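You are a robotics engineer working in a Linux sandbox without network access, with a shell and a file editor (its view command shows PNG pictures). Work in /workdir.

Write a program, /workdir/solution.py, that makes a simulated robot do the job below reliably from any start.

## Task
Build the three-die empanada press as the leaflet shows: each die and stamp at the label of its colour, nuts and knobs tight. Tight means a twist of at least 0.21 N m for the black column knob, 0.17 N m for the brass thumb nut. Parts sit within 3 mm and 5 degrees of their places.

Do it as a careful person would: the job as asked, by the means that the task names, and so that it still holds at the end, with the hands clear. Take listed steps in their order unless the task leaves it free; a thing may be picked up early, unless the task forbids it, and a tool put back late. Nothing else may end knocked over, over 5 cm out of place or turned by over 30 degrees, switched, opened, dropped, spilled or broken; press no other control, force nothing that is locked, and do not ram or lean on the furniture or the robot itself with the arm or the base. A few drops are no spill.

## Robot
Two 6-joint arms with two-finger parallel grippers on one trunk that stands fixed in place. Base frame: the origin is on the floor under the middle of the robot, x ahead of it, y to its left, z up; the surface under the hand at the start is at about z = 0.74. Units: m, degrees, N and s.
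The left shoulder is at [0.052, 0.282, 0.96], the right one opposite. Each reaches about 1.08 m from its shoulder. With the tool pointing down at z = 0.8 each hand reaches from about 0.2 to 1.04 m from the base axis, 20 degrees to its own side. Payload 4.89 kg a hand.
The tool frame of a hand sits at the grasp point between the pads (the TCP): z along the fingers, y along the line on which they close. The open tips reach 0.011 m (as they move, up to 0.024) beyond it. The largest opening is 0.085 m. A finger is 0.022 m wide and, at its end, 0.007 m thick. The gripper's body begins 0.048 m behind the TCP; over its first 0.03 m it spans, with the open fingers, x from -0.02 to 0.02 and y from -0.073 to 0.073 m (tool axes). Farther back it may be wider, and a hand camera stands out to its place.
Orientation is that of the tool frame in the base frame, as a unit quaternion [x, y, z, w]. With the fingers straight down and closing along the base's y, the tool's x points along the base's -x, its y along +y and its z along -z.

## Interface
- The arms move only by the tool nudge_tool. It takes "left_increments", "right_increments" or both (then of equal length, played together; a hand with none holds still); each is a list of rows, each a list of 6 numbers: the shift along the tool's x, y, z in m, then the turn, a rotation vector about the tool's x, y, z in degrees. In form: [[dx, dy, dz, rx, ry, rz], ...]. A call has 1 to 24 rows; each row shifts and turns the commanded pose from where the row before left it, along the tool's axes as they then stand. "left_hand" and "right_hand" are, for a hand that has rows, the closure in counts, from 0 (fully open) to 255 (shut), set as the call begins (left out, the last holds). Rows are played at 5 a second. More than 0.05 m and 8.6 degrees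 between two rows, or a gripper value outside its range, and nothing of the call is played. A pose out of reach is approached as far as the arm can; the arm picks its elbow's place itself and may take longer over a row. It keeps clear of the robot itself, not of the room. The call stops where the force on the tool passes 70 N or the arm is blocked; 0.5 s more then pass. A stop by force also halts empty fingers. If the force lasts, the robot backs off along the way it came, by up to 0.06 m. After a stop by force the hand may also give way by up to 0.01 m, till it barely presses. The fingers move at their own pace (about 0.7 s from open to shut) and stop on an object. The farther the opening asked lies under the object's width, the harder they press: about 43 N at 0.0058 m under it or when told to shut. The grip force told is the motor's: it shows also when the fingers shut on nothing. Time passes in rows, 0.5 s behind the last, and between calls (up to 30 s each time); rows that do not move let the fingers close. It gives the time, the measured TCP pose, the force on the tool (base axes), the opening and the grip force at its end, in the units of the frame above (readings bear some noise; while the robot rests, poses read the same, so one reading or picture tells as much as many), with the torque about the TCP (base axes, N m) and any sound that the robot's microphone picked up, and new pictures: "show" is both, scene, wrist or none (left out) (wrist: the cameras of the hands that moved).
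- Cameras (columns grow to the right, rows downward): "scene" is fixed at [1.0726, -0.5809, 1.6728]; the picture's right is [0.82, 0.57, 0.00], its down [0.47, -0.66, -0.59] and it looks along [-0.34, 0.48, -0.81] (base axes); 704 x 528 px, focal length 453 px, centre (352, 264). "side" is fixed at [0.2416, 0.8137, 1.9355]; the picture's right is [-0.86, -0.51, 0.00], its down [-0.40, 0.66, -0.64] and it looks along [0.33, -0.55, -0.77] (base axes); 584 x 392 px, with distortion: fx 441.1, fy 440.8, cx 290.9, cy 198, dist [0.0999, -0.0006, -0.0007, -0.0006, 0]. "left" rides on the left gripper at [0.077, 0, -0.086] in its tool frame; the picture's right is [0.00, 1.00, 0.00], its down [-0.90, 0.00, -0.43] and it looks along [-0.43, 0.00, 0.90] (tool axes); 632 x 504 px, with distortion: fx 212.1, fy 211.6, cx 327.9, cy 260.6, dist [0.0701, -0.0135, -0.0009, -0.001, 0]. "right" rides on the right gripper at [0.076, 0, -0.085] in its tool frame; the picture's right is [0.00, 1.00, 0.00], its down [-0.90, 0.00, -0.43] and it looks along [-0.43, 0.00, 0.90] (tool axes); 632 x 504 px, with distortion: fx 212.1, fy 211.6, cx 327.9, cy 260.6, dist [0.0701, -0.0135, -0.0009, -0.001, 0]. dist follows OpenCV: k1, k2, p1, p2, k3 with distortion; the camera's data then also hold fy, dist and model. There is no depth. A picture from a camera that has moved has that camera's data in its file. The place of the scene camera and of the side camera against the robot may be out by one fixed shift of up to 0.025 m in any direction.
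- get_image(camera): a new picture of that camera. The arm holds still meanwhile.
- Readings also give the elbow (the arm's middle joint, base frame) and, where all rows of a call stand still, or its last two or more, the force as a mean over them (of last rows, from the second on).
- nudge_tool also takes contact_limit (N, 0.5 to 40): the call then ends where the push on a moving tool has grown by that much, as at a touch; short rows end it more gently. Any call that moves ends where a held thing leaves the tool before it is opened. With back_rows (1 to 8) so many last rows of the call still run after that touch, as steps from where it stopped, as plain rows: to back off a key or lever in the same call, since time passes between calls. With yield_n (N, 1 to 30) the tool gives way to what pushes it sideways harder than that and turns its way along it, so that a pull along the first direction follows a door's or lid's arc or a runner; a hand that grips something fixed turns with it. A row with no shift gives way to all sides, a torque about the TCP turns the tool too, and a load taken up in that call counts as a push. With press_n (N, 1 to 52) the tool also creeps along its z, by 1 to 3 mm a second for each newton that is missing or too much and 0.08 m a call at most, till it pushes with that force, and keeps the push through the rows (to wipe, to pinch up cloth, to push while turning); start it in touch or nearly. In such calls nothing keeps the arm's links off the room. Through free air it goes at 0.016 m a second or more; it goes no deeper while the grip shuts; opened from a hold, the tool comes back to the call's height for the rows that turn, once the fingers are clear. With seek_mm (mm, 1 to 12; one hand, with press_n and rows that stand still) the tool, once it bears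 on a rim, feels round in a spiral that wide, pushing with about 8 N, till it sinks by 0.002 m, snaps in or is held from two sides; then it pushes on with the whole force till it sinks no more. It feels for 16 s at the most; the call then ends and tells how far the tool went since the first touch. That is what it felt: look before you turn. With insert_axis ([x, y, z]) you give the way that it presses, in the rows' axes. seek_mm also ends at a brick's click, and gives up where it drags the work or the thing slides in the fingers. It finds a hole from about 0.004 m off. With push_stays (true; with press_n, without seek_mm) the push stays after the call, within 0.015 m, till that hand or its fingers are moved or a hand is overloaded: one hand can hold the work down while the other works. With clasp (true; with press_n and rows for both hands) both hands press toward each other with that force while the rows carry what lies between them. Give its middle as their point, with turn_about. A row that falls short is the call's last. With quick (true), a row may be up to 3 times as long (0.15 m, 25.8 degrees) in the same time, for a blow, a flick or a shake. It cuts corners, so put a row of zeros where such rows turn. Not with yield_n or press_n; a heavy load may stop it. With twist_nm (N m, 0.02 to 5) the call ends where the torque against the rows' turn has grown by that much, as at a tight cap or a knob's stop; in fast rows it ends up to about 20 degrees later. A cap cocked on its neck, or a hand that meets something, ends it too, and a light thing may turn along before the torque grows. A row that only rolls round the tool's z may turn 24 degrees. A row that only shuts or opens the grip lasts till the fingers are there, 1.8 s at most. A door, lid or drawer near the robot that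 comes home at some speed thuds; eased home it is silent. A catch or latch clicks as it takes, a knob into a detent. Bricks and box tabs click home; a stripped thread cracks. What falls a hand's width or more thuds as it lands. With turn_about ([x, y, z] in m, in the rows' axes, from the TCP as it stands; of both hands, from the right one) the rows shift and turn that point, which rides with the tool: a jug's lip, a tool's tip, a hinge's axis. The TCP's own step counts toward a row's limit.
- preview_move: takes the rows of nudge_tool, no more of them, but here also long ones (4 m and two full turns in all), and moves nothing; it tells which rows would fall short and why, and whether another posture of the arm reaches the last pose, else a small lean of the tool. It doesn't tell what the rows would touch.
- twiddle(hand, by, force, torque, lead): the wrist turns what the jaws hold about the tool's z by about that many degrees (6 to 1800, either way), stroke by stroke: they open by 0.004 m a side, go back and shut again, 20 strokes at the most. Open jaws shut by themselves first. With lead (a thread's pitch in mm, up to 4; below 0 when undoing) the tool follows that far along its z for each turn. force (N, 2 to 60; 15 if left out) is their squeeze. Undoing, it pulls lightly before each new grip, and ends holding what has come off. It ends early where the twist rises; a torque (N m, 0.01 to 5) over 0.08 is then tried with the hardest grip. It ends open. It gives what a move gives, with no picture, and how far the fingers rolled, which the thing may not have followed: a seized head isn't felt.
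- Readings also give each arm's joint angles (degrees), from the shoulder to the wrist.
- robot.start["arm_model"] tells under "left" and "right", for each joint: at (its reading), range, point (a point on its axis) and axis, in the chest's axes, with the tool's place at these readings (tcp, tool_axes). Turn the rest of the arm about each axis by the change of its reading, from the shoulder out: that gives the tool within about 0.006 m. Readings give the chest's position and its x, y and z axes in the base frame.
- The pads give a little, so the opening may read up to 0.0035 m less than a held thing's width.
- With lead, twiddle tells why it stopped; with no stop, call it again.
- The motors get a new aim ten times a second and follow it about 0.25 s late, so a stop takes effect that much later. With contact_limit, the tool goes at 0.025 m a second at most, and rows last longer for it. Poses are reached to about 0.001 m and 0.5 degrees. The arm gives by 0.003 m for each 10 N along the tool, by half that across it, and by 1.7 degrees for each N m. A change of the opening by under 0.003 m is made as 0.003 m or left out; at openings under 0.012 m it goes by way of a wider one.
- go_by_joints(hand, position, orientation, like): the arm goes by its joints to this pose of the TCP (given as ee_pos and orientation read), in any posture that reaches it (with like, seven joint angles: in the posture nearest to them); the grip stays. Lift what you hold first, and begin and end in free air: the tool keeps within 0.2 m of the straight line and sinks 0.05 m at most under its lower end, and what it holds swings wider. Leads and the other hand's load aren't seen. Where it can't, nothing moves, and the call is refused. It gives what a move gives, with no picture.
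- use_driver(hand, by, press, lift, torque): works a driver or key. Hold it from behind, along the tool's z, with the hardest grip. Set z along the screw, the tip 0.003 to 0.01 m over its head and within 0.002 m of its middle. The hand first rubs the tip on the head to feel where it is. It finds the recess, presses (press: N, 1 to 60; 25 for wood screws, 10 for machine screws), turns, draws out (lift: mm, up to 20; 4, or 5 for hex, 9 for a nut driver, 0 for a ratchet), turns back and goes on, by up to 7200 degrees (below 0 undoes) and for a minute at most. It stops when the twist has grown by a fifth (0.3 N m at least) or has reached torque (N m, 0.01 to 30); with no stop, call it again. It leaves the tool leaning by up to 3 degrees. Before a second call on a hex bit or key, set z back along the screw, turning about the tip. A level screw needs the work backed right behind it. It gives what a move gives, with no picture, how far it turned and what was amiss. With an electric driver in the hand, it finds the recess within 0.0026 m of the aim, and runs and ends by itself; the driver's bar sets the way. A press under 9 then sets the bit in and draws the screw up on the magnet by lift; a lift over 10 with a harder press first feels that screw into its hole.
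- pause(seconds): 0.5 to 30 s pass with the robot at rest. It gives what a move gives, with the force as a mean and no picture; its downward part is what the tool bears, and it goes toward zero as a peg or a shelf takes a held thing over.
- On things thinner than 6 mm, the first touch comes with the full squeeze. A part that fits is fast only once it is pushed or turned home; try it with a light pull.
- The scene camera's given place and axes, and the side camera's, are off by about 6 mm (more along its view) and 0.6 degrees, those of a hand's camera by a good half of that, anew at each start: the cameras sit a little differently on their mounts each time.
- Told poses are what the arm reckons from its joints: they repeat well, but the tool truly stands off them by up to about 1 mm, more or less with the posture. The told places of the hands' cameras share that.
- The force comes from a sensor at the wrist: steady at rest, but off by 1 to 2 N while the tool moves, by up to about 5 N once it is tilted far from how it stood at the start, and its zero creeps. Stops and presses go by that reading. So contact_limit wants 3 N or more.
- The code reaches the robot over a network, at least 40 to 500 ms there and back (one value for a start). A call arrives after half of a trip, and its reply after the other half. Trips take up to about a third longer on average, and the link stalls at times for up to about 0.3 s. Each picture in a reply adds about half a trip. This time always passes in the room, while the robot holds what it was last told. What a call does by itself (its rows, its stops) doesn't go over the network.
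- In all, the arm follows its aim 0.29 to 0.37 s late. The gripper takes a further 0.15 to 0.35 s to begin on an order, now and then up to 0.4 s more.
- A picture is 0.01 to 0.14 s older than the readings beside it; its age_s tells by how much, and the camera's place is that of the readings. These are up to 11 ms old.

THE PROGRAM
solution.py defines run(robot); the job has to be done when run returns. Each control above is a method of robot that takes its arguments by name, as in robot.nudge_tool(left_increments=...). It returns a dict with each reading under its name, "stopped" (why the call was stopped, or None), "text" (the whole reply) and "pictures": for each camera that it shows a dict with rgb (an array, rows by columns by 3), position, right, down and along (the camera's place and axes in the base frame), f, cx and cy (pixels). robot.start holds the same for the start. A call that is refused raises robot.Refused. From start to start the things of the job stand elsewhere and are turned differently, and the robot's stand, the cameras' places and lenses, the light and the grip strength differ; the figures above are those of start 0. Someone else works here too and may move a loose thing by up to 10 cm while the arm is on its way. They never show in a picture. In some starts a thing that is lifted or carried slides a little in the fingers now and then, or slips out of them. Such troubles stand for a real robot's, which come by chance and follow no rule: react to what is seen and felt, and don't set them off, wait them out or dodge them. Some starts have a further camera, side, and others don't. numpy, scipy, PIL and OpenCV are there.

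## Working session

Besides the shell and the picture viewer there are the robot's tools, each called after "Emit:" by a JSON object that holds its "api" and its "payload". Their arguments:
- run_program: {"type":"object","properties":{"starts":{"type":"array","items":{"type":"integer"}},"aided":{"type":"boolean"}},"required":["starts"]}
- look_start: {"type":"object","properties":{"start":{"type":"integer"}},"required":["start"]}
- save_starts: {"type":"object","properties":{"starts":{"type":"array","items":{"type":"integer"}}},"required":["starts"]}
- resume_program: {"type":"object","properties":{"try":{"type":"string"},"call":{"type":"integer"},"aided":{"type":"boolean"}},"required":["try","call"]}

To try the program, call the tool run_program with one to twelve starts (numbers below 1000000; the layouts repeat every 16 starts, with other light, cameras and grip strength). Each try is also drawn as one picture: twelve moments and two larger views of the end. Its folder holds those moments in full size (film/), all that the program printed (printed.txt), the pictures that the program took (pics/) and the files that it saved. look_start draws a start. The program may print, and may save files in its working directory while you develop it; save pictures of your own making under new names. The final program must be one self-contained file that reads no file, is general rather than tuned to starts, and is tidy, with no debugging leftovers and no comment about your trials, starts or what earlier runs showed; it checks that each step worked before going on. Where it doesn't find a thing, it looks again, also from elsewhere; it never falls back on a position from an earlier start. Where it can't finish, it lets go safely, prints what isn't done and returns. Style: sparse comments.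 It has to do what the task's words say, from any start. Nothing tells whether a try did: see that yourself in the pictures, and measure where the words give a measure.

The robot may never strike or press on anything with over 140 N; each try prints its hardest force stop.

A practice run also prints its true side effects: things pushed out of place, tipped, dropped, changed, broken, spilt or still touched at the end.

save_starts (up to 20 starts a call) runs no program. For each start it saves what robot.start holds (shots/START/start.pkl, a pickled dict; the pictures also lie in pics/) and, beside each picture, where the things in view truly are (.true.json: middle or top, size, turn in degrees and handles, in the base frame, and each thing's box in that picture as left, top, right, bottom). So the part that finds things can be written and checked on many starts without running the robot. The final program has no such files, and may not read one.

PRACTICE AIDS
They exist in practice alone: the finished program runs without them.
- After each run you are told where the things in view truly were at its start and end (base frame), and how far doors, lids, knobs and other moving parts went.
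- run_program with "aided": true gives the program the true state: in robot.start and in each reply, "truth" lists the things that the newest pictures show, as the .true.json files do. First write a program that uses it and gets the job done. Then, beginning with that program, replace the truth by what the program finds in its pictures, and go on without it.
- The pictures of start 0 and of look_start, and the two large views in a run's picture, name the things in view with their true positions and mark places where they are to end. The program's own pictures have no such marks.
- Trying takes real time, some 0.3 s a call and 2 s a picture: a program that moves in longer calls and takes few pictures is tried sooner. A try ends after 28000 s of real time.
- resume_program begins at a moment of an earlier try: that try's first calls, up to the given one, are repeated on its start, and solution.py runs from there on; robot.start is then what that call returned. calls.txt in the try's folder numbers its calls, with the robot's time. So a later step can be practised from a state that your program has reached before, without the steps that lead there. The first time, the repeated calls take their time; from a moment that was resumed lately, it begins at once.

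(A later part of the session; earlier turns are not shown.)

```bash
cd /workdir; cat src/c_vision.py src/c_world.py
```

```text
# ---------------------------------------------------------------- pictures

TABLE_Z = 0.74
BENCH_LOW, BENCH_HIGH = np.array([0.52, -0.68]), np.array([1.16, 0.74])
BENCH_GRID = with_z(np.mgrid[0.62:0.95:0.012, -0.45:0.5:0.012].reshape(2, -1).T, TABLE_Z)


def sample(image, uv):
    uv = uv.astype(np.float32)
    if uv.ndim == 2:
        return sample(image, uv[None])[0]
    return cv2.remap(image, uv[..., 0], uv[..., 1], cv2.INTER_LINEAR, borderMode=cv2.BORDER_REPLICATE)


class View:
    """A hand camera's picture. `mount` corrects the camera's told place and axes, and is shared by its views."""

    def __init__(self, picture, tool, opening, mount):
        self.rgb = np.asarray(picture['rgb'])[..., :3]
        self.image = cv2.GaussianBlur(self.rgb.astype(np.float32), (0, 0), 0.6)
        u, _, v = np.linalg.svd(np.array([picture['right'], picture['down'], picture['along']], float).T)
        self.told = pose(picture['position'], u @ v)
        self.focal = np.array([picture['f'], picture.get('fy', picture['f'])])
        self.middle = np.array([picture['cx'], picture['cy']])
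        self.dist = picture.get('dist', [0] * 5)
        self.tool, self.opening, self.mount = tool, opening, mount
        self.fingers = finger_prisms(opening)
        self.free = np.zeros(self.rgb.shape[:2], np.uint8)
        self.free[5:-5, 5:-5] = 1
        for prism in self.fingers:
            corners = apply(inverse(self.camera) @ tool @ FINGER_PLANE, prism.corners)
            uv = self.pixels(corners[corners[:, 2] > 0.008])
            cv2.fillConvexPoly(self.free, cv2.convexHull(np.int32(uv)), 0)
        self.free = cv2.erode(self.free, np.ones((13, 13), np.uint8)).astype(np.float32)
        uv = self.project(BENCH_GRID)
        colours = sample(self.image, uv)[sample(self.free, uv) > 0.99]
        self.table = np.median(colours if len(colours) > 20 else self.image[self.free > 0], axis=0)

    @property
    def camera(self):
        return self.told @ pose(self.mount[:3], from_rotvec(self.mount[3:]))

    def pixels(self, q):
        z = np.maximum(q[..., 2], 1e-3)
        x, y = np.clip(q[..., 0] / z, -2.2, 2.2), np.clip(q[..., 1] / z, -2.2, 2.2)
        k1, k2, p1, p2, k3 = self.dist
        r = np.minimum(x * x + y * y, 4.0)
        g = 1 + r * (k1 + r * (k2 + r * k3))
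        xy = np.stack([x * g + 2 * p1 * x * y + p2 * (r + 2 * x * x),
                       y * g + p1 * (r + 2 * y * y) + 2 * p2 * x * y], -1)
        return xy * self.focal.astype(q.dtype) + self.middle.astype(q.dtype)

    def project(self, points):
        return self.pixels(apply(inverse(self.camera), points))

    def shows(self, points, others=(), close=False):
        """Which points are in sight. With `close` they may lie in front of the fingers."""
        eye, uv = self.camera[:3, 3], self.project(points)
        clear = sample(self.free, uv) > 0.99
        if close:
            to = inverse(self.tool @ FINGER_PLANE)
            clear = ~np.any([p.hides(apply(to, points), apply(to, eye), 1.2 * MM) for p in self.fingers], 0)
            clear &= ((uv > 6) & (uv < np.array(self.rgb.shape[1::-1]) - 6)).all(1)
        for part in others:
            to = inverse(part.T)
            for prism in part.shape.prisms:
                if clear.any():
                    clear &= ~prism.hides(apply(to, points), apply(to, eye), -0.3 * MM if part.fitted else MM)
        return clear

    def tint(self, rgb):
        """Lightness, red against green and green against blue, all relative to the table."""
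        c = np.log((rgb + 10) / (self.table + 10))
        return np.stack([c.mean(-1), c[..., 0] - c[..., 1], c[..., 1] - c[..., 2]], -1)

    def edges_near(self, points, tangents, reach, weights=None):
        """For each model point: the best edge across it within reach, its normal and its strength."""
        uv = self.project(points)
        along = self.project(points + tangents * 1e-4) - uv
        along /= np.linalg.norm(along, axis=1, keepdims=True) + 1e-12
        normal = along[:, ::-1] * [1, -1]
        steps = np.arange(-reach - 1.0, reach + 1.1, 0.5)
        line = uv[:, None] + steps[None, :, None] * normal[:, None]
        profile = sum(sample(self.image, line + k * along[:, None]) for k in (-1, 0, 1)) / 3
        slope = profile[:, 2:] - profile[:, :-2]
        if weights is None:
            slope = np.linalg.norm(slope, axis=2) * 15 / np.sqrt(profile[:, 1:-1].mean(2) + 60)
        else:
            slope = (slope * weights[:, None]).sum(2)
        steps = steps[2:-2]
        peak = (slope[:, 1:-1] >= slope[:, 2:]) & (slope[:, 1:-1] > slope[:, :-2])
        merit = np.sqrt(np.maximum(slope[:, 1:-1], 0)) * peak * np.exp(-0.7 * (steps / reach) ** 2)
        best, k = merit.argmax(1), np.arange(len(points))
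        a, b, c = slope[k, best], slope[k, best + 1], slope[k, best + 2]
        offset = steps[best] + np.clip(0.25 * (a - c) / np.minimum(a - 2 * b + c, -1e-6), -0.5, 0.5)
        return uv + offset[:, None] * normal, normal, b * (merit.max(1) > 0)


def solve(residuals, x, spread, scale, rounds=3):
    """Robust Gauss-Newton on pixel residuals, with a prior of the given spread around zero."""
    free = np.flatnonzero(spread)
    for _ in range(rounds):
        r, weight = residuals(x)
        J = np.array([(residuals(x + 1e-5 * np.eye(len(x))[k])[0] - r) / 1e-5 for k in free]).T
        weight = weight / (1 + (r / scale) ** 2)
        prior = 1 / spread[free] ** 2
        x = x.copy()
        x[free] -= np.linalg.solve(J.T @ (J * weight[:, None]) + np.diag(prior), J.T @ (weight * r) + prior * x[free])
    return x


def moved(T, x, centre, axes=np.eye(3)):
    return shifted(turned(T, from_rotvec(axes @ x[3:6]), centre), axes @ x[:3])


def trust(strength):
    return np.clip((strength - 4) / 8, 0, 1)


def fit(shape, T, views, spread, others=(), reaches=(4, 2.5, 1.5), close=False, axes=np.eye(3)):
    """Fits a shape's edges to the views. Returns its pose, the share of edges found and how many are in sight."""
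    centre, x, spread = apply(T, shape.centre), np.zeros(6), np.array(spread, float)
    sights = []
    for view in views:
        p, t = shape.edges_seen(apply(inverse(T), view.camera[:3, 3]))
        keep = view.shows(apply(T, p), others, close)
        if keep.sum() >= 8:
            sights.append((view, p[keep], t[keep]))
    if not sights:
        return T, 0.0, 0
    for reach in reaches:
        now = moved(T, x, centre, axes)
        found = [v.edges_near(apply(now, p), t @ now[:3, :3].T, reach) for v, p, t in sights]
        weight = trust(np.concatenate([f[2] for f in found]))

        def residuals(x):
            at = moved(T, x, centre, axes)
            return np.concatenate([((v.project(apply(at, p)) - uv) * n).sum(1)
                                   for (v, p, _), (uv, n, _) in zip(sights, found)]), weight
        x = solve(residuals, x, spread, 0.3 * reach)
    r = residuals(x)[0]
    return moved(T, x, centre, axes), float(np.mean(weight * np.exp(-(r / 1.2) ** 2))), len(r)


def leeway(mm, degrees):
    return np.r_[np.array(mm) * MM, np.radians(degrees)]


def lying_freely(shape):
    return leeway((20, 20, 0), (0, 0, 15 if shape.period else 0))


def tint_of(shape, T, views):
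    points = apply(T, shape.face)
    tints = [v.tint(sample(v.image, v.project(points)))[v.shows(points)] for v in views]
    tints = np.vstack(tints)
    return np.median(tints, axis=0) if len(tints) else np.zeros(3)


class Plane:
    """The views laid over one another on a level plane: the mean edge direction and the mean tint."""
    CELL = 1.8 * MM

    def __init__(self, views, z, low, high):
        self.low = np.array(low)
        xs, ys = (np.arange(a, b, self.CELL) for a, b in zip(low, high))
        points = np.stack(np.broadcast_arrays(xs[None], ys[:, None], z), -1).astype(np.float32)
        total = np.zeros(points.shape[:2], np.float32)
        self.edge, self.tint = total.astype(np.complex64), np.zeros_like(points)
        for view in views:
            q = cv2.transform(points, np.float32(inverse(view.camera)[:3]))
            uv = view.pixels(q).astype(np.float32)
            weight = cv2.erode(sample(view.free, uv), np.ones((3, 3))) * (0.09 / np.maximum((q * q).sum(2), 0.06)) ** 2
            if weight.max() < 0.02:
                continue
            tint = view.tint(sample(view.image, uv))
            gx, gy = (cv2.Sobel(tint, cv2.CV_32F, *d, scale=0.125) for d in ((1, 0), (0, 1)))
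            doubled = (gx * gx - gy * gy).sum(2) + 2j * (gx * gy).sum(2)
            self.edge += weight * doubled / (np.abs(doubled) + 0.03 ** 2)
            self.tint += weight[..., None] * tint
            total += weight
        self.seen = total > 0.04
        self.edge = (self.edge / (total + 0.02)).astype(np.complex64)
        self.tint = (self.tint / (total[..., None] + 0.02)).astype(np.float32)

    def match(self, shape, gate, count):
        """The places (x, y, yaw) where the shape's top face fits best."""
        pieces = [outline(p) for p in [shape.prisms[0].polygon] + shape.marks]
        points, normals = np.vstack([p[0] for p in pieces]), np.vstack([p[2] for p in pieces])
        pad = int(shape.radius / self.CELL) + 2
        edge = np.pad(self.edge, pad)
        stride = 2 if shape.radius > 0.06 else 1
        rows, columns = (stride * k for k in np.nonzero(gate[::stride, ::stride]))
        flat = (rows + pad) * edge.shape[1] + columns + pad
        best, best_yaw = np.full(len(flat), -1.0), np.zeros(len(flat))
        for yaw in np.arange(0, shape.period or 1, math.degrees(3 * MM / shape.radius)):
            R = rz(yaw)[:2, :2]
            cells = np.rint(points @ R.T / self.CELL).astype(int)
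            facing = np.conj((normals @ R.T @ [1, 1j]) ** 2).astype(np.complex64)
            score = (edge.ravel()[flat[:, None] + cells[:, 1] * edge.shape[1] + cells[:, 0]] @ facing).real
            best_yaw = np.where(score > best, yaw, best_yaw)
            best = np.maximum(best, score)
        xy, places = self.low + np.c_[columns, rows] * self.CELL, []
        while len(places) < count and len(best) and best.max() > 0.12 * len(points):
            k = best.argmax()
            places.append((*xy[k], best_yaw[k], best[k] / len(points)))
            best[np.linalg.norm(xy - xy[k], axis=1) < 12 * MM] = -1
        return places


# ---------------------------------------------------------------- finding things

HUES = {'red': 8, 'orange': 50, 'yellow': 76, 'green': 122, 'blue': -128}
LABEL_EDGE = {'red': (1, -0.5, 0), 'yellow': (1, 0, -0.5), 'green': (0, 1, -1)}
STOCK = {'platen': 1, 'bar': 1, 'die': 3, 'pad': 3, 'stamp': 3, 'knob': 2, 'collar': 2, 'nut': 2, 'spring': 2}
FLAVOURS = ('red', 'yellow', 'green')
# Where a fit may start from, against the place that the top face suggests.
SEEDS = {'die': [pose(), pose(R=rz(180))], 'platen': [pose(), pose(R=rz(180))],
         'spring': [pose()] + [pose(7 * MM * rz(a)[:, 0]) for a in range(0, 360, 60)]}


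def hue_off(tint, colour):
    return np.abs(wrap(np.degrees(np.arctan2(tint[..., 2], tint[..., 1])) - HUES[colour]))


def flavour_of(tint):
    return min(FLAVOURS, key=lambda c: hue_off(tint, c))


def could_be(kind, tint):
    """Whether a tint on the top face suits a kind of part."""
    light, vivid = tint[..., 0], np.hypot(tint[..., 1], tint[..., 2])

    def near(colour, degrees):
        return (hue_off(tint, colour) < degrees) & (vivid > 0.16)
    if kind in ('die', 'stamp'):
        return near('red', 24) | near('yellow', 20) | near('green', 26)
    if kind in ('platen', 'pad'):
        return (vivid < 0.4) & (light > (0.03 if kind == 'pad' else -0.9))
    if kind in ('knob', 'spring'):
        return (vivid < 0.45) & (light < (-0.35 if kind == 'knob' else -0.15))
    return {'base': near('green', 40), 'bar': near('blue', 35), 'collar': near('orange', 17),
            'nut': near('yellow', 22)}[kind]


def find_base(views, table):
    shape = SHAPES['base']
    plane = Plane(views, table + shape.top, BENCH_LOW, BENCH_HIGH)
    green = cv2.blur(could_be('base', plane.tint).astype(np.float32), (35, 35))
    places = plane.match(shape, green > 0.7, 1)
    if not places:
        return None
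    x, y, yaw, _ = places[0]
    _, T, tints = max((find_labels(plane, pose([x, y, table], rz(yaw + turn))) for turn in (0, 180)),
                      key=lambda found: found[0])
    return T, min(itertools.permutations(FLAVOURS), key=lambda order: sum(map(hue_off, tints, order)))


def find_labels(plane, T):
    """Shifts the base to where its labels stand out most. Returns their contrast, that pose and their tints."""
    shifts = np.mgrid[-24:25:1.5, -24:25:1.5].reshape(2, -1).T * MM
    p, _, n = map(np.vstack, zip(*(outline(label) for label in LABELS)))
    inside, outside = (sample(plane.tint, (apply(T, with_z(p + d * MM * n, 0))[:, :2] + shifts[:, None] - plane.low)
                              / plane.CELL)[..., 1:] for d in (-2.5, 2.5))
    ground = np.median(outside, axis=1, keepdims=True)
    contrast = (np.linalg.norm(inside - ground, axis=2) - np.linalg.norm(outside - ground, axis=2)).mean(1)
    best = contrast.argmax()
    tints = [np.r_[0, np.median(part, axis=0)] for part in np.split(inside[best], len(LABELS))]
    return contrast[best], shifted(T, np.r_[shifts[best], 0]), tints


def calibrate(views, T, order, height_doubt):
    """Fits one camera's mount, and the base as that arm reckons it, to the labels."""
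    shape, mount = SHAPES['base'], views[0].mount
    pieces = [outline(label, 0.4) for label in LABELS]
    points = with_z(np.vstack([p[0] for p in pieces]), shape.top + 0.5 * MM)
    tangents = with_z(np.vstack([p[1] for p in pieces]), 0)
    weights = np.vstack([np.tile(LABEL_EDGE[c], (len(p[0]), 1)) for c, p in zip(order, pieces)])
    spread = np.r_[[6 * MM] * 3, [0.01] * 3, 0.02, 0.02, height_doubt, 0, 0, 0.1]
    x, base = np.r_[mount, np.zeros(6)], Part('base', T)
    base.fitted = True
    for reach in (8, 8, 6, 4, 3, 2, 2):
        base.T = now = moved(T, x[6:], T[:3, 3])
        found = []
        for view in views:
            keep = view.shows(apply(now, points), [base])
            if keep.sum() > 20:
                p = points[keep]
                found.append((view, p, *view.edges_near(apply(now, p), tangents[keep] @ now[:3, :3].T, reach,
                                                        weights[keep])))
        if len(found) < 3:
            raise Failed('the labels of the base are not in sight')
        weight = trust(np.concatenate([f[4] for f in found]))

        def residuals(x):
            mount[:] = x[:6]
            at = moved(T, x[6:], T[:3, 3])
            return np.concatenate([((v.project(apply(at, p)) - uv) * n).sum(1) for v, p, uv, n, _ in found]), weight
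        x = solve(residuals, x, spread, reach / 6)
    if np.median(np.abs(residuals(x)[0])) > 0.6 or np.abs(mount[:3]).max() > 0.02:
        raise Failed('the pictures of the labels do not agree')
    return moved(T, x[6:], T[:3, 3])


def clash(a, b, gap=-2 * MM):
    """Whether the footprints of two parts come nearer than the gap."""
    if apart(a.T, b.T) > a.shape.radius + b.shape.radius + gap:
        return False
    for one, other in ((a, b), (b, a)):
        body = other.shape.prisms[0]
        points = apply(inverse(other.T) @ one.T, np.vstack([one.shape.face, one.shape.edges[:, :3]]))
        points[:, 2] = (body.z0 + body.z1) / 2
        if (body.distance(points) < gap).any():
            return True
    return False


def nearest_views(shape, T, views, count=4):
    near = sorted(views, key=lambda v: np.linalg.norm(v.camera[:3, 3] - T[:3, 3]))
    return list(itertools.islice((v for v in near if v.shows(apply(T, shape.face)).mean() > 0.5), count))


def detect(wanted, views, table, known, low=BENCH_LOW, high=BENCH_HIGH):
    """Finds upright parts on the table, as many of each kind as wanted, clear of the known ones."""
    ground = Plane(views, table, low, high)
    plain = (np.hypot(ground.tint[..., 1], ground.tint[..., 2]) < 0.13) & (np.abs(ground.tint[..., 0] + 0.2) < 0.55)
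    seen = cv2.blur(ground.seen.astype(np.float32), (61, 61))
    on_table = cv2.blur((plain & ground.seen).astype(np.float32), (61, 61)) > 0.4 * seen
    places = []
    for kind, count in wanted.items():
        shape = SHAPES[kind]
        plane = Plane(views, table + shape.top, low, high)
        gate = on_table & (cv2.blur(np.abs(plane.edge), (21, 21)) > 0.08)
        window = int(0.7 * np.ptp(shape.prisms[0].polygon[:, 1]) / Plane.CELL) | 1
        gate &= cv2.blur(could_be(kind, plane.tint).astype(np.float32), (window, window)) > 0.45
        places += [(merit, kind, pose([x, y, table], rz(yaw)))
                   for x, y, yaw, merit in plane.match(shape, gate, 4 * count + 6)]
    found = []
    for merit, kind, T in sorted(places, key=lambda p: -p[0]):
        shape, part = SHAPES[kind], Part(kind, T)
        if sum(p.kind == kind for p in found) == wanted[kind] or any(clash(part, p) for p in known + found):
            continue
        near = nearest_views(shape, T, views)
        part.T, share, _ = max((fit(shape, T @ seed, near, lying_freely(shape), known + found)
                                for seed in SEEDS.get(kind, [pose()])), key=lambda f: f[1])
        tint = tint_of(shape, part.T, near)
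        part.info = (merit, share, tint)
        if share < 0.55 or share + merit < (0.9 if kind == 'spring' else 1.15) or not could_be(kind, tint):
            continue
        if kind in ('die', 'stamp'):
            part.colour = flavour_of(tint)
        found.append(part)
    return found
```

```bash
cd /workdir; cat src/d_arm.py src/e_plan.py
```

```text
# ---------------------------------------------------------------- moving an arm

SHUT, WIDE = 0.0, 0.085


class Dropped(Failed):
    """The part has left the fingers."""


class Link:
    """The robot and its latest reply."""

    def __init__(self, robot):
        self.robot, self.reply = robot, robot.start

    def call(self, control, **arguments):
        try:
            self.reply = getattr(self.robot, control)(**arguments)
        except self.robot.Refused as refusal:
            raise Failed(f'the robot refused a move ({refusal})')
        return self.reply


class Arm:
    def __init__(self, link, name):
        self.link, self.name, self.side = link, name, 1 if name == 'left' else -1
        self.mount = np.zeros(6)
        self.frames = {}
        self.flipped = self.parked = False
        self.aim = self.tool
        self.held = self.in_hand = self.held_width = None

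    def read(self, key):
        return self.link.reply[f'{self.name}_{key}']

    @property
    def tool(self):
        return pose(self.read('ee_pos'), Rotation.from_quat(self.read('orientation')).as_matrix())

    @property
    def opening(self):
        return float(np.clip(self.read('grip_width'), SHUT, WIDE))

    @property
    def force(self):
        return np.array(self.link.reply.get(f'{self.name}_mean force') or self.read('wrist_force'))

    def joints(self, T):
        return joints_for(self.side, T, self.flipped)

    def view(self):
        return View(self.link.reply['pictures'][self.name], self.tool, self.opening, self.mount)

    def play(self, poses, opening=None, rest=0, look=False, **options):
        """Moves through the poses, after setting the grip. Returns why it stopped early, if it did."""
        step, turn = (0.09, 20) if options.get('quick') else (0.046, 8.5)
        path = [self.aim] * (1 if opening is None else 2)
        for T in poses:
            path += between(path[-1], T, step, turn)
        path += [path[-1]] * max(rest, 2 * look, 2 - len(path))
        if opening is not None:
            options[f'{self.name}_hand'] = counts(opening)
        self.parked = False
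        for first in range(0, len(path) - 1, 24):
            piece = path[first:first + 25]
            steps = [inverse(a) @ b for a, b in zip(piece, piece[1:])]
            rows = [np.round(np.r_[s[:3, 3], np.degrees(rotvec(s[:3, :3]))], 7).tolist() for s in steps]
            if look and first + 25 >= len(path):
                options['show'] = 'wrist'
            stopped = self.link.call('nudge_tool', **{f'{self.name}_increments': rows}, **options)['stopped']
            self.aim = piece[-1]
            if stopped:
                self.aim = self.nearest(piece)
            if 'press_n' in options or self.distance(self.aim) > 12 * MM:
                self.aim = self.tool
                if not stopped and 'press_n' not in options:
                    stopped = 'the hand fell short of its aim'
            if self.held:
                self.check_grip(stopped)
            if stopped:
                return stopped
        return None

    def check_grip(self, stopped):
        if 'left the tool' in (stopped or '') or self.opening < min(self.held_width - 5 * MM, 0.6 * self.held_width):
            part, self.held = self.held, None
            part.T, part.lost = self.tool @ self.in_hand, True
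            raise Dropped(f'the {part} slipped out of the {self.name} hand')

    def distance(self, T):
        off = inverse(T) @ self.tool
        return np.linalg.norm(off[:3, 3]) + 0.1 * np.linalg.norm(rotvec(off[:3, :3]))

    def nearest(self, path):
        a, b = min(zip(path, path[1:]), key=lambda ends: self.distance(ends[0]) + self.distance(ends[1]))
        return min([a] + between(a, b, max(0.2 * MM, np.linalg.norm((b - a)[:3, 3]) / 30), 0.3), key=self.distance)

    def move(self, poses, **options):
        """A move through free air; returns the view at its end where one is asked for."""
        stopped = self.play(poses, **options)
        if stopped:
            raise Failed(f'the {self.name} arm was stopped: {stopped}')
        return self.view() if options.get('look') else None

    def trim(self, gain=1.0):
        """Takes the present error off the next move, so that it is the measured pose that ends at the goal."""
        error = self.tool @ inverse(self.aim)
        self.aim = pose(self.aim[:3, 3] + gain * (self.tool - self.aim)[:3, 3],
                        from_rotvec(gain * rotvec(error[:3, :3])) @ self.aim[:3, :3])

    def trimmed(self, goal, gain=1.0):
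        self.trim(gain)
        return goal

    def feel(self, goal, limit=5.0, step=3 * MM, **options):
        """Goes straight to the goal unless it touches something. Returns whether it touched."""
        return self.play(between(self.aim, goal, step, 2), contact_limit=limit, **options) is not None

    def down_axis(self):
        return np.round(self.aim[:3, :3].T @ -UP, 5).tolist()

    def change_wrist(self, T, flipped):
        q = joints_for(self.side, T, flipped)
        if q is None:
            raise Failed('no posture for turning the wrist over')
        self.link.call('go_by_joints', hand=self.name, position=T[:3, 3].tolist(),
                       orientation=Rotation.from_matrix(T[:3, :3]).as_quat().tolist(), like=q.tolist())
        self.flipped, self.aim, self.parked = self.read('joint angles')[5] < 0, self.tool, False
        if self.flipped != flipped or self.distance(T) > 10 * MM:
            raise Failed('the wrist did not turn over')


# ---------------------------------------------------------------- planning

ALL_ROUND = tuple(range(-180, 180, 15))
ACROSS_STUD = (60, 75, 85, 95, 105, 120, -60, -75, -85, -95, -105, -120)
# Per kind: where the pads meet (x, y), the height of their lowest corner, the width there (all mm),
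# and the headings of the hand against the part.
GRIPS = {
    'die': [((0, -6), 10, 76, (90, -90)), ((0, 0), 6, 48, (0, 180))],
    'pad': [((-1, 5.8), 6, 51.8, (77, -103)), ((1, 5.8), 6, 51.8, (103, -77)), ((0, 0), 2.5, 26.8, (0, 180))],
    'spring': [((0, 0), 33, 22, ALL_ROUND)],
    'platen': [((x, 0), 22, 5.7, ACROSS_STUD) for x in (-40, 40)],
    'collar': [((0, 0), 1.5, 26, ALL_ROUND)],
    'knob': [((0, 0), 7, 32, ALL_ROUND)],
    'stamp': [((0, 0), 23.5, 28, ALL_ROUND)],
    'bar': [((x, 0), 1.5, 24, (0, 180)) for x in (-60, 60, 0)],
    'nut': [((0, 0), 5, 24, ALL_ROUND)],
}
SHALLOW_DIE_GRIP = [((0, -4), 14, 76, (90,))]
# The lean and spin of the hand, and what they cost: the camera sees best from above the part.
STANCES = ((45, 180, 0), (35, 180, 0.1), (52, 180, 0.5), (22, 180, 0.6), (10, 180, 0.9),
           (0, 0, 1.0), (15, 0, 1.2), (30, 0, 1.5), (47, 0, 2.5))


def pads_at(point, heading, lean, spin, width):
    """The tool pose that has the pads' lowest corner level with the point, and the point between them."""
    R, lying = tool_axes(heading, lean, spin), tool_axes(heading, lean, 0)
    corner = tip_reach(width) * R[:, 2] + 11 * MM * lying[:, 0]
    back = 11 * MM * max(0.0, 1 - lean / 45) * rz(heading)[:, 0]
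    return pose(np.asarray(point) - back - corner, R)


class Grip:
    """A way for one arm to hold a part: G is the tool's pose in the part's frame."""

    def __init__(self, arm, G, width, cost, family=None, heading=0):
        self.arm, self.G, self.width, self.cost, self.family, self.heading = arm, G, width, cost, family, heading
        self.opening = min(WIDE, width + 14 * MM)


def grips_of(arms, table):
    return [Grip(arm, pads_at(np.r_[xy, z] * MM, heading, lean, spin, width * MM), width * MM, cost,
                 (arm.name, tuple(np.round(rz(-heading)[:2, :2] @ xy)), z, lean, spin), heading)
            for arm in arms for xy, z, width, headings in table for lean, spin, cost in STANCES
            for heading in headings]


class Room:
    """What stands where, and which poses and ways are free."""

    def __init__(self, arms):
        self.arms, self.parts, self.base, self.table = arms, [], None, TABLE_Z
        self.bench, self.spots, self.blocker = None, [], None

    def others(self, *parts):
        held = [arm.held for arm in self.arms]
        return [p for p in self.parts + [self.base] if p and p not in parts and p not in held]

    def mark_bench(self):
        """Takes the table to reach as far as things stand on it, and lays out spots for regripping."""
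        corners = np.vstack([apply(p.T, p.shape.corners) for p in self.others()])
        self.bench = cv2.convexHull(np.float32(corners[:, :2]))
        grid = np.mgrid[BENCH_LOW[0]:self.base.T[0, 3]:0.03, BENCH_LOW[1]:BENCH_HIGH[1]:0.03].reshape(2, -1).T
        self.spots = [xy for xy in grid if cv2.pointPolygonTest(self.bench, tuple(map(float, xy)), True) > 0.015]

    def gap(self, balls, parts):
        """The least distance from the balls to these parts and to the leaflet behind the base."""
        gap = 1.0
        low = (balls[:, :3] - balls[:, 3:]).min(0)
        high = (balls[:, :3] + balls[:, 3:]).max(0)
        for part in parts:
            reach = part.shape.radius + part.shape.height + 0.03
            if (part.T[:3, 3] < low - reach).any() or (part.T[:3, 3] > high + reach).any():
                continue
            points = apply(inverse(part.T), balls[:, :3])
            for prism in part.shape.prisms:
                near = (np.maximum(prism.low - points, points - prism.high).max(1) - balls[:, 3]) < 0.03
                if near.any():
                    gap = min(gap, (prism.distance(points[near]) - balls[near, 3]).min())
        if self.base:
            p = apply(inverse(self.base.T), balls[:, :3])
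            leaflet = np.maximum(0.89 * (0.105 + 0.5 * p[:, 2] - p[:, 1]), np.abs(p[:, 0]) - 0.3)
            gap = min(gap, (leaflet - balls[:, 3]).min())
        if self.blocker is not None:
            gap = min(gap, (cdist(balls[:, :3], self.blocker[:, :3]) - balls[:, 3:] - self.blocker[:, 3]).min())
        return gap

    def body(self, arm, T, q, opening):
        hand = hand_balls(round(opening / MM))
        return np.c_[apply(T, hand[:, :3]), hand[:, 3]], arm_at(arm.side, q)[1]

    def block_with(self, arm):
        """Makes this arm, as it stands, an obstacle for the other one."""
        hand, links = self.body(arm, arm.aim, arm.read('joint angles'), arm.opening)
        balls = [hand[:3], hand[3::5] + [0, 0, 0, 3 * MM], links]
        if arm.held:
            balls.append(with_z(apply(arm.aim, self.load(arm.held, arm.in_hand)), 0))
        self.blocker = np.vstack(balls)

    def free(self, arm, T, opening, parts, margin, floor=0.0, load=None):
        """The joint angles for this pose, if the arm and its load keep the margin from the parts there."""
        q = arm.joints(T)
        if q is None:
            return None
        hand, links = self.body(arm, T, q, opening)
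        if load is not None:
            hand = np.vstack([hand, np.c_[apply(T, load), np.zeros(len(load))]])
        if (hand[:, 2] - hand[:, 3]).min() < self.table + floor or (links[:, 2] - links[:, 3]).min() < self.table + 0.012:
            return None
        return q if self.gap(hand, parts) > margin and self.gap(links, parts) > max(margin, 4 * MM) else None

    def load(self, part, in_hand):
        return apply(in_hand, np.vstack([part.shape.edges[:, :3], part.shape.corners])) if part else None

    def way(self, arm, start, goal, opening, part=None, in_hand=None):
        """Poses that lead up from the start, across, and down to the goal, as low as is safe."""
        parts, load = self.others(part), self.load(part, in_hand)
        for height in np.arange(min(start[2, 3], goal[2, 3]), 1.13, 0.02):
            a, b = (shifted(T, UP * max(0, height - T[2, 3])) for T in (start, goal))
            qa, qb = (self.free(arm, T, opening, parts, 0.014, 0.02, load) for T in (a, b))
            if qa is None or qb is None:
                continue
            for path in self.crossings(arm, a, b, qa, qb, part is not None):
                if all(self.free(arm, T, opening, parts, 0.014, 0.02, load) is not None for T in path):
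                    return (between(start, a, 0.025, 8) + [a] + path[(len(path) + 1) % 2::2] + [b]
                            + between(b, goal, 0.02, 8))
        return None

    def crossings(self, arm, a, b, qa, qb, loaded):
        """Ways from a to b: straight with the load kept level, or else by the joints."""
        turn = b[:3, :3] @ a[:3, :3].T
        if loaded and turn[2, 2] > 0.97:
            for yaw in sorted((yaw_of(turn) + k for k in (-360, 0, 360)), key=abs)[:2]:
                rest = rotvec(rz(-yaw) @ turn)
                n = math.ceil(max(np.linalg.norm((b - a)[:3, 3]) / 0.021, abs(yaw) / 4, 1))
                path = [pose(a[:3, 3] + (b - a)[:3, 3] * f, rz(yaw * f) @ from_rotvec(rest * f) @ a[:3, :3])
                        for f in np.arange(1, n + 1) / n]
                q = [qa] + [arm.joints(T) for T in path]
                if all(j is not None for j in q) and np.abs(np.diff(q, axis=0)).max() < 30:
                    yield path
                    return
        else:
            turning = np.linalg.norm((qb - qa)[[0, 5, 6]]) + abs((qb - qa) @ [0, 1, 0, 1, -1, 0, 0])
            reach = np.linalg.norm((b - a)[:3, 3]) / (0.021 if loaded else 0.03)
            n = math.ceil(max(reach, turning / (4 if loaded else 9), 1))
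            yield [arm_at(arm.side, qa + (qb - qa) * k / n)[0] for k in range(1, n + 1)]

    def rated(self, grips, T, part, margin, lift=0.0):
        """Those grips that can take or leave the part at this pose, cheapest first, with their cost."""
        parts, options = self.others(part), []
        for grip in grips:
            tool = shifted(T @ grip.G, UP * lift)
            q = grip.arm.joints(tool)
            if q is not None and grip.arm.joints(shifted(tool, UP * 0.06)) is not None:
                strain = max(0, 35 - q[3]) / 15 + max(0, abs(q[6]) - 167) / 5 + abs(q[5] - 90) / 90
                options.append((grip.cost + strain, grip, tool))
        for cost, grip, tool in sorted(options, key=lambda o: o[0]):
            if all(self.free(grip.arm, tool, w, parts, margin) is not None for w in (grip.opening, grip.width)):
                yield cost, grip

    def carries(self, part, grip, source, target):
        return self.way(grip.arm, source @ grip.G, target @ grip.G, grip.width, part, inverse(grip.G)) is not None

    def finals(self, part, seat):
        return list(self.rated(grips_of(seat.arms, seat.grips), seat.T, part, 0.4 * MM, seat.release))

    def plan(self, part, seat):
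        """A grip for the part, the pose to bring it to, and whether that is its seat or a spot for regripping."""
        finals = self.finals(part, seat)
        if not finals:
            raise Failed(f'no hand reaches the place of the {part}')
        table = GRIPS[part.kind] + [g for g in seat.grips if g not in GRIPS[part.kind]]
        takes = list(self.rated(grips_of(self.arms, table), part.T, part,
                                0.4 * MM if part.T[2, 3] > self.table + 0.01 else 4 * MM))
        pairs = []
        for (cost, take), (more, final) in itertools.product(takes, finals):
            twist = final.heading - take.heading
            if take.family == final.family and (not seat.period or twist % seat.period == 0):
                target = seat.T @ pose(R=rz(twist))
                pairs.append((cost + 2 * more + abs(wrap(yaw_of(target) - yaw_of(part.T))) / 150, take, target))
        for _, take, target in sorted(pairs, key=lambda p: p[0])[:40]:
            if self.carries(part, take, part.T, shifted(target, UP * (seat.entry + 6 * MM))):
                return take, target, True
        return (*self.regrip(part, seat, takes, finals), False)

    def vacant(self, part, near):
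        """Level poses of the part on bare table, nearest first."""
        for xy in sorted(self.spots, key=lambda xy: np.linalg.norm(xy - near)):
            yield pose(np.r_[xy, self.table])

    def has_room(self, part, T):
        trial = Part(part.kind, T)
        corners = apply(T, part.shape.corners)[:, :2]
        on_table = all(cv2.pointPolygonTest(self.bench, (float(x), float(y)), True) > -5 * MM for x, y in corners)
        return on_table and not any(clash(trial, other, 0.02) for other in self.others(part))

    def regrip(self, part, seat, takes, finals):
        by_arm = [[f for _, f in finals if f.arm is arm][:4] for arm in self.arms]
        finals = [f for _, f in finals if any(f in group for group in by_arm)]
        takes = sorted(takes, key=lambda t: t[0] + 1.5 * t[1].family[3] / 45)
        takes = [t for _, t in takes]
        near = (part.T[:2, 3] + seat.T[:2, 3]) / 2 - [0.08, 0]
        tried = 0
        for spot in self.vacant(part, near):
            for final, swing in itertools.product(finals, (0, 20, -20, 40, -40)):
                T = spot @ pose(R=rz(yaw_of(seat.T) + swing))
                if not self.has_room(part, T) or not list(self.rated([final], T, part, 10 * MM)):
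                    continue
                if not self.carries(part, final, T, shifted(seat.T, UP * (seat.entry + 6 * MM))):
                    continue
                tried += 1
                for twist in np.arange(0, 360, seat.period or 45):
                    there = T @ pose(R=rz(twist))
                    for _, take in itertools.islice(self.rated(takes[:60], there, part, 6 * MM), 4):
                        if self.carries(part, take, part.T, there):
                            return take, there
                if tried > 60:
                    break
        raise Failed(f'no way to take the {part}')

    def stroke(self, part, T):
        """The longest clockwise run of grips with which a hand can turn the part at this pose."""
        _, z, width, _ = GRIPS[part.kind][0]
        best, parts = (0, []), self.others(part)
        for arm, (lean, spin, _) in itertools.product(self.arms, STANCES):
            run, last = [], None
            for heading in range(180, -540, -8):
                grip = Grip(arm, pads_at([0, 0, (z + 1.5) * MM], heading, lean, spin, width * MM), width * MM, 0)
                q = arm.joints(T @ grip.G)
                if (q is None or q[3] < 22 or abs(q[6]) > 170 or arm.joints(shifted(T @ grip.G, UP * 0.05)) is None
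                        or self.free(arm, T @ grip.G, grip.opening, parts, 2.5 * MM) is None):
                    run = []
                    continue
                if run and np.abs(q - last).max() > 20:
                    run = []
                run, last = run + [grip], q
                merit = min(len(run), 32) * (1 - lean / 200) - arm.parked
                if merit > best[0]:
                    best = merit, run
        if len(best[1]) < 4:
            raise Failed(f'no hand can turn the {part}')
        return best[1]


class Seat:
    """Where a part goes. All heights (mm) are above the seat: where the part meets its guides (entry),
    where it is surely in them (sure), and where the fingers have to let go of it (release)."""

    def __init__(self, room, kind, support, xyz, entry, sure, release=0.0, slack=1.8, period=0, grips=None):
        self.kind, self.support, self.local = kind, support, pose(xyz)
        self.T = room.base.T @ self.local
        self.entry, self.sure, self.release, self.slack = (h * MM for h in (entry, sure, release, slack))
        self.period = period
        self.grips, self.arms = grips or GRIPS[kind], room.arms
```

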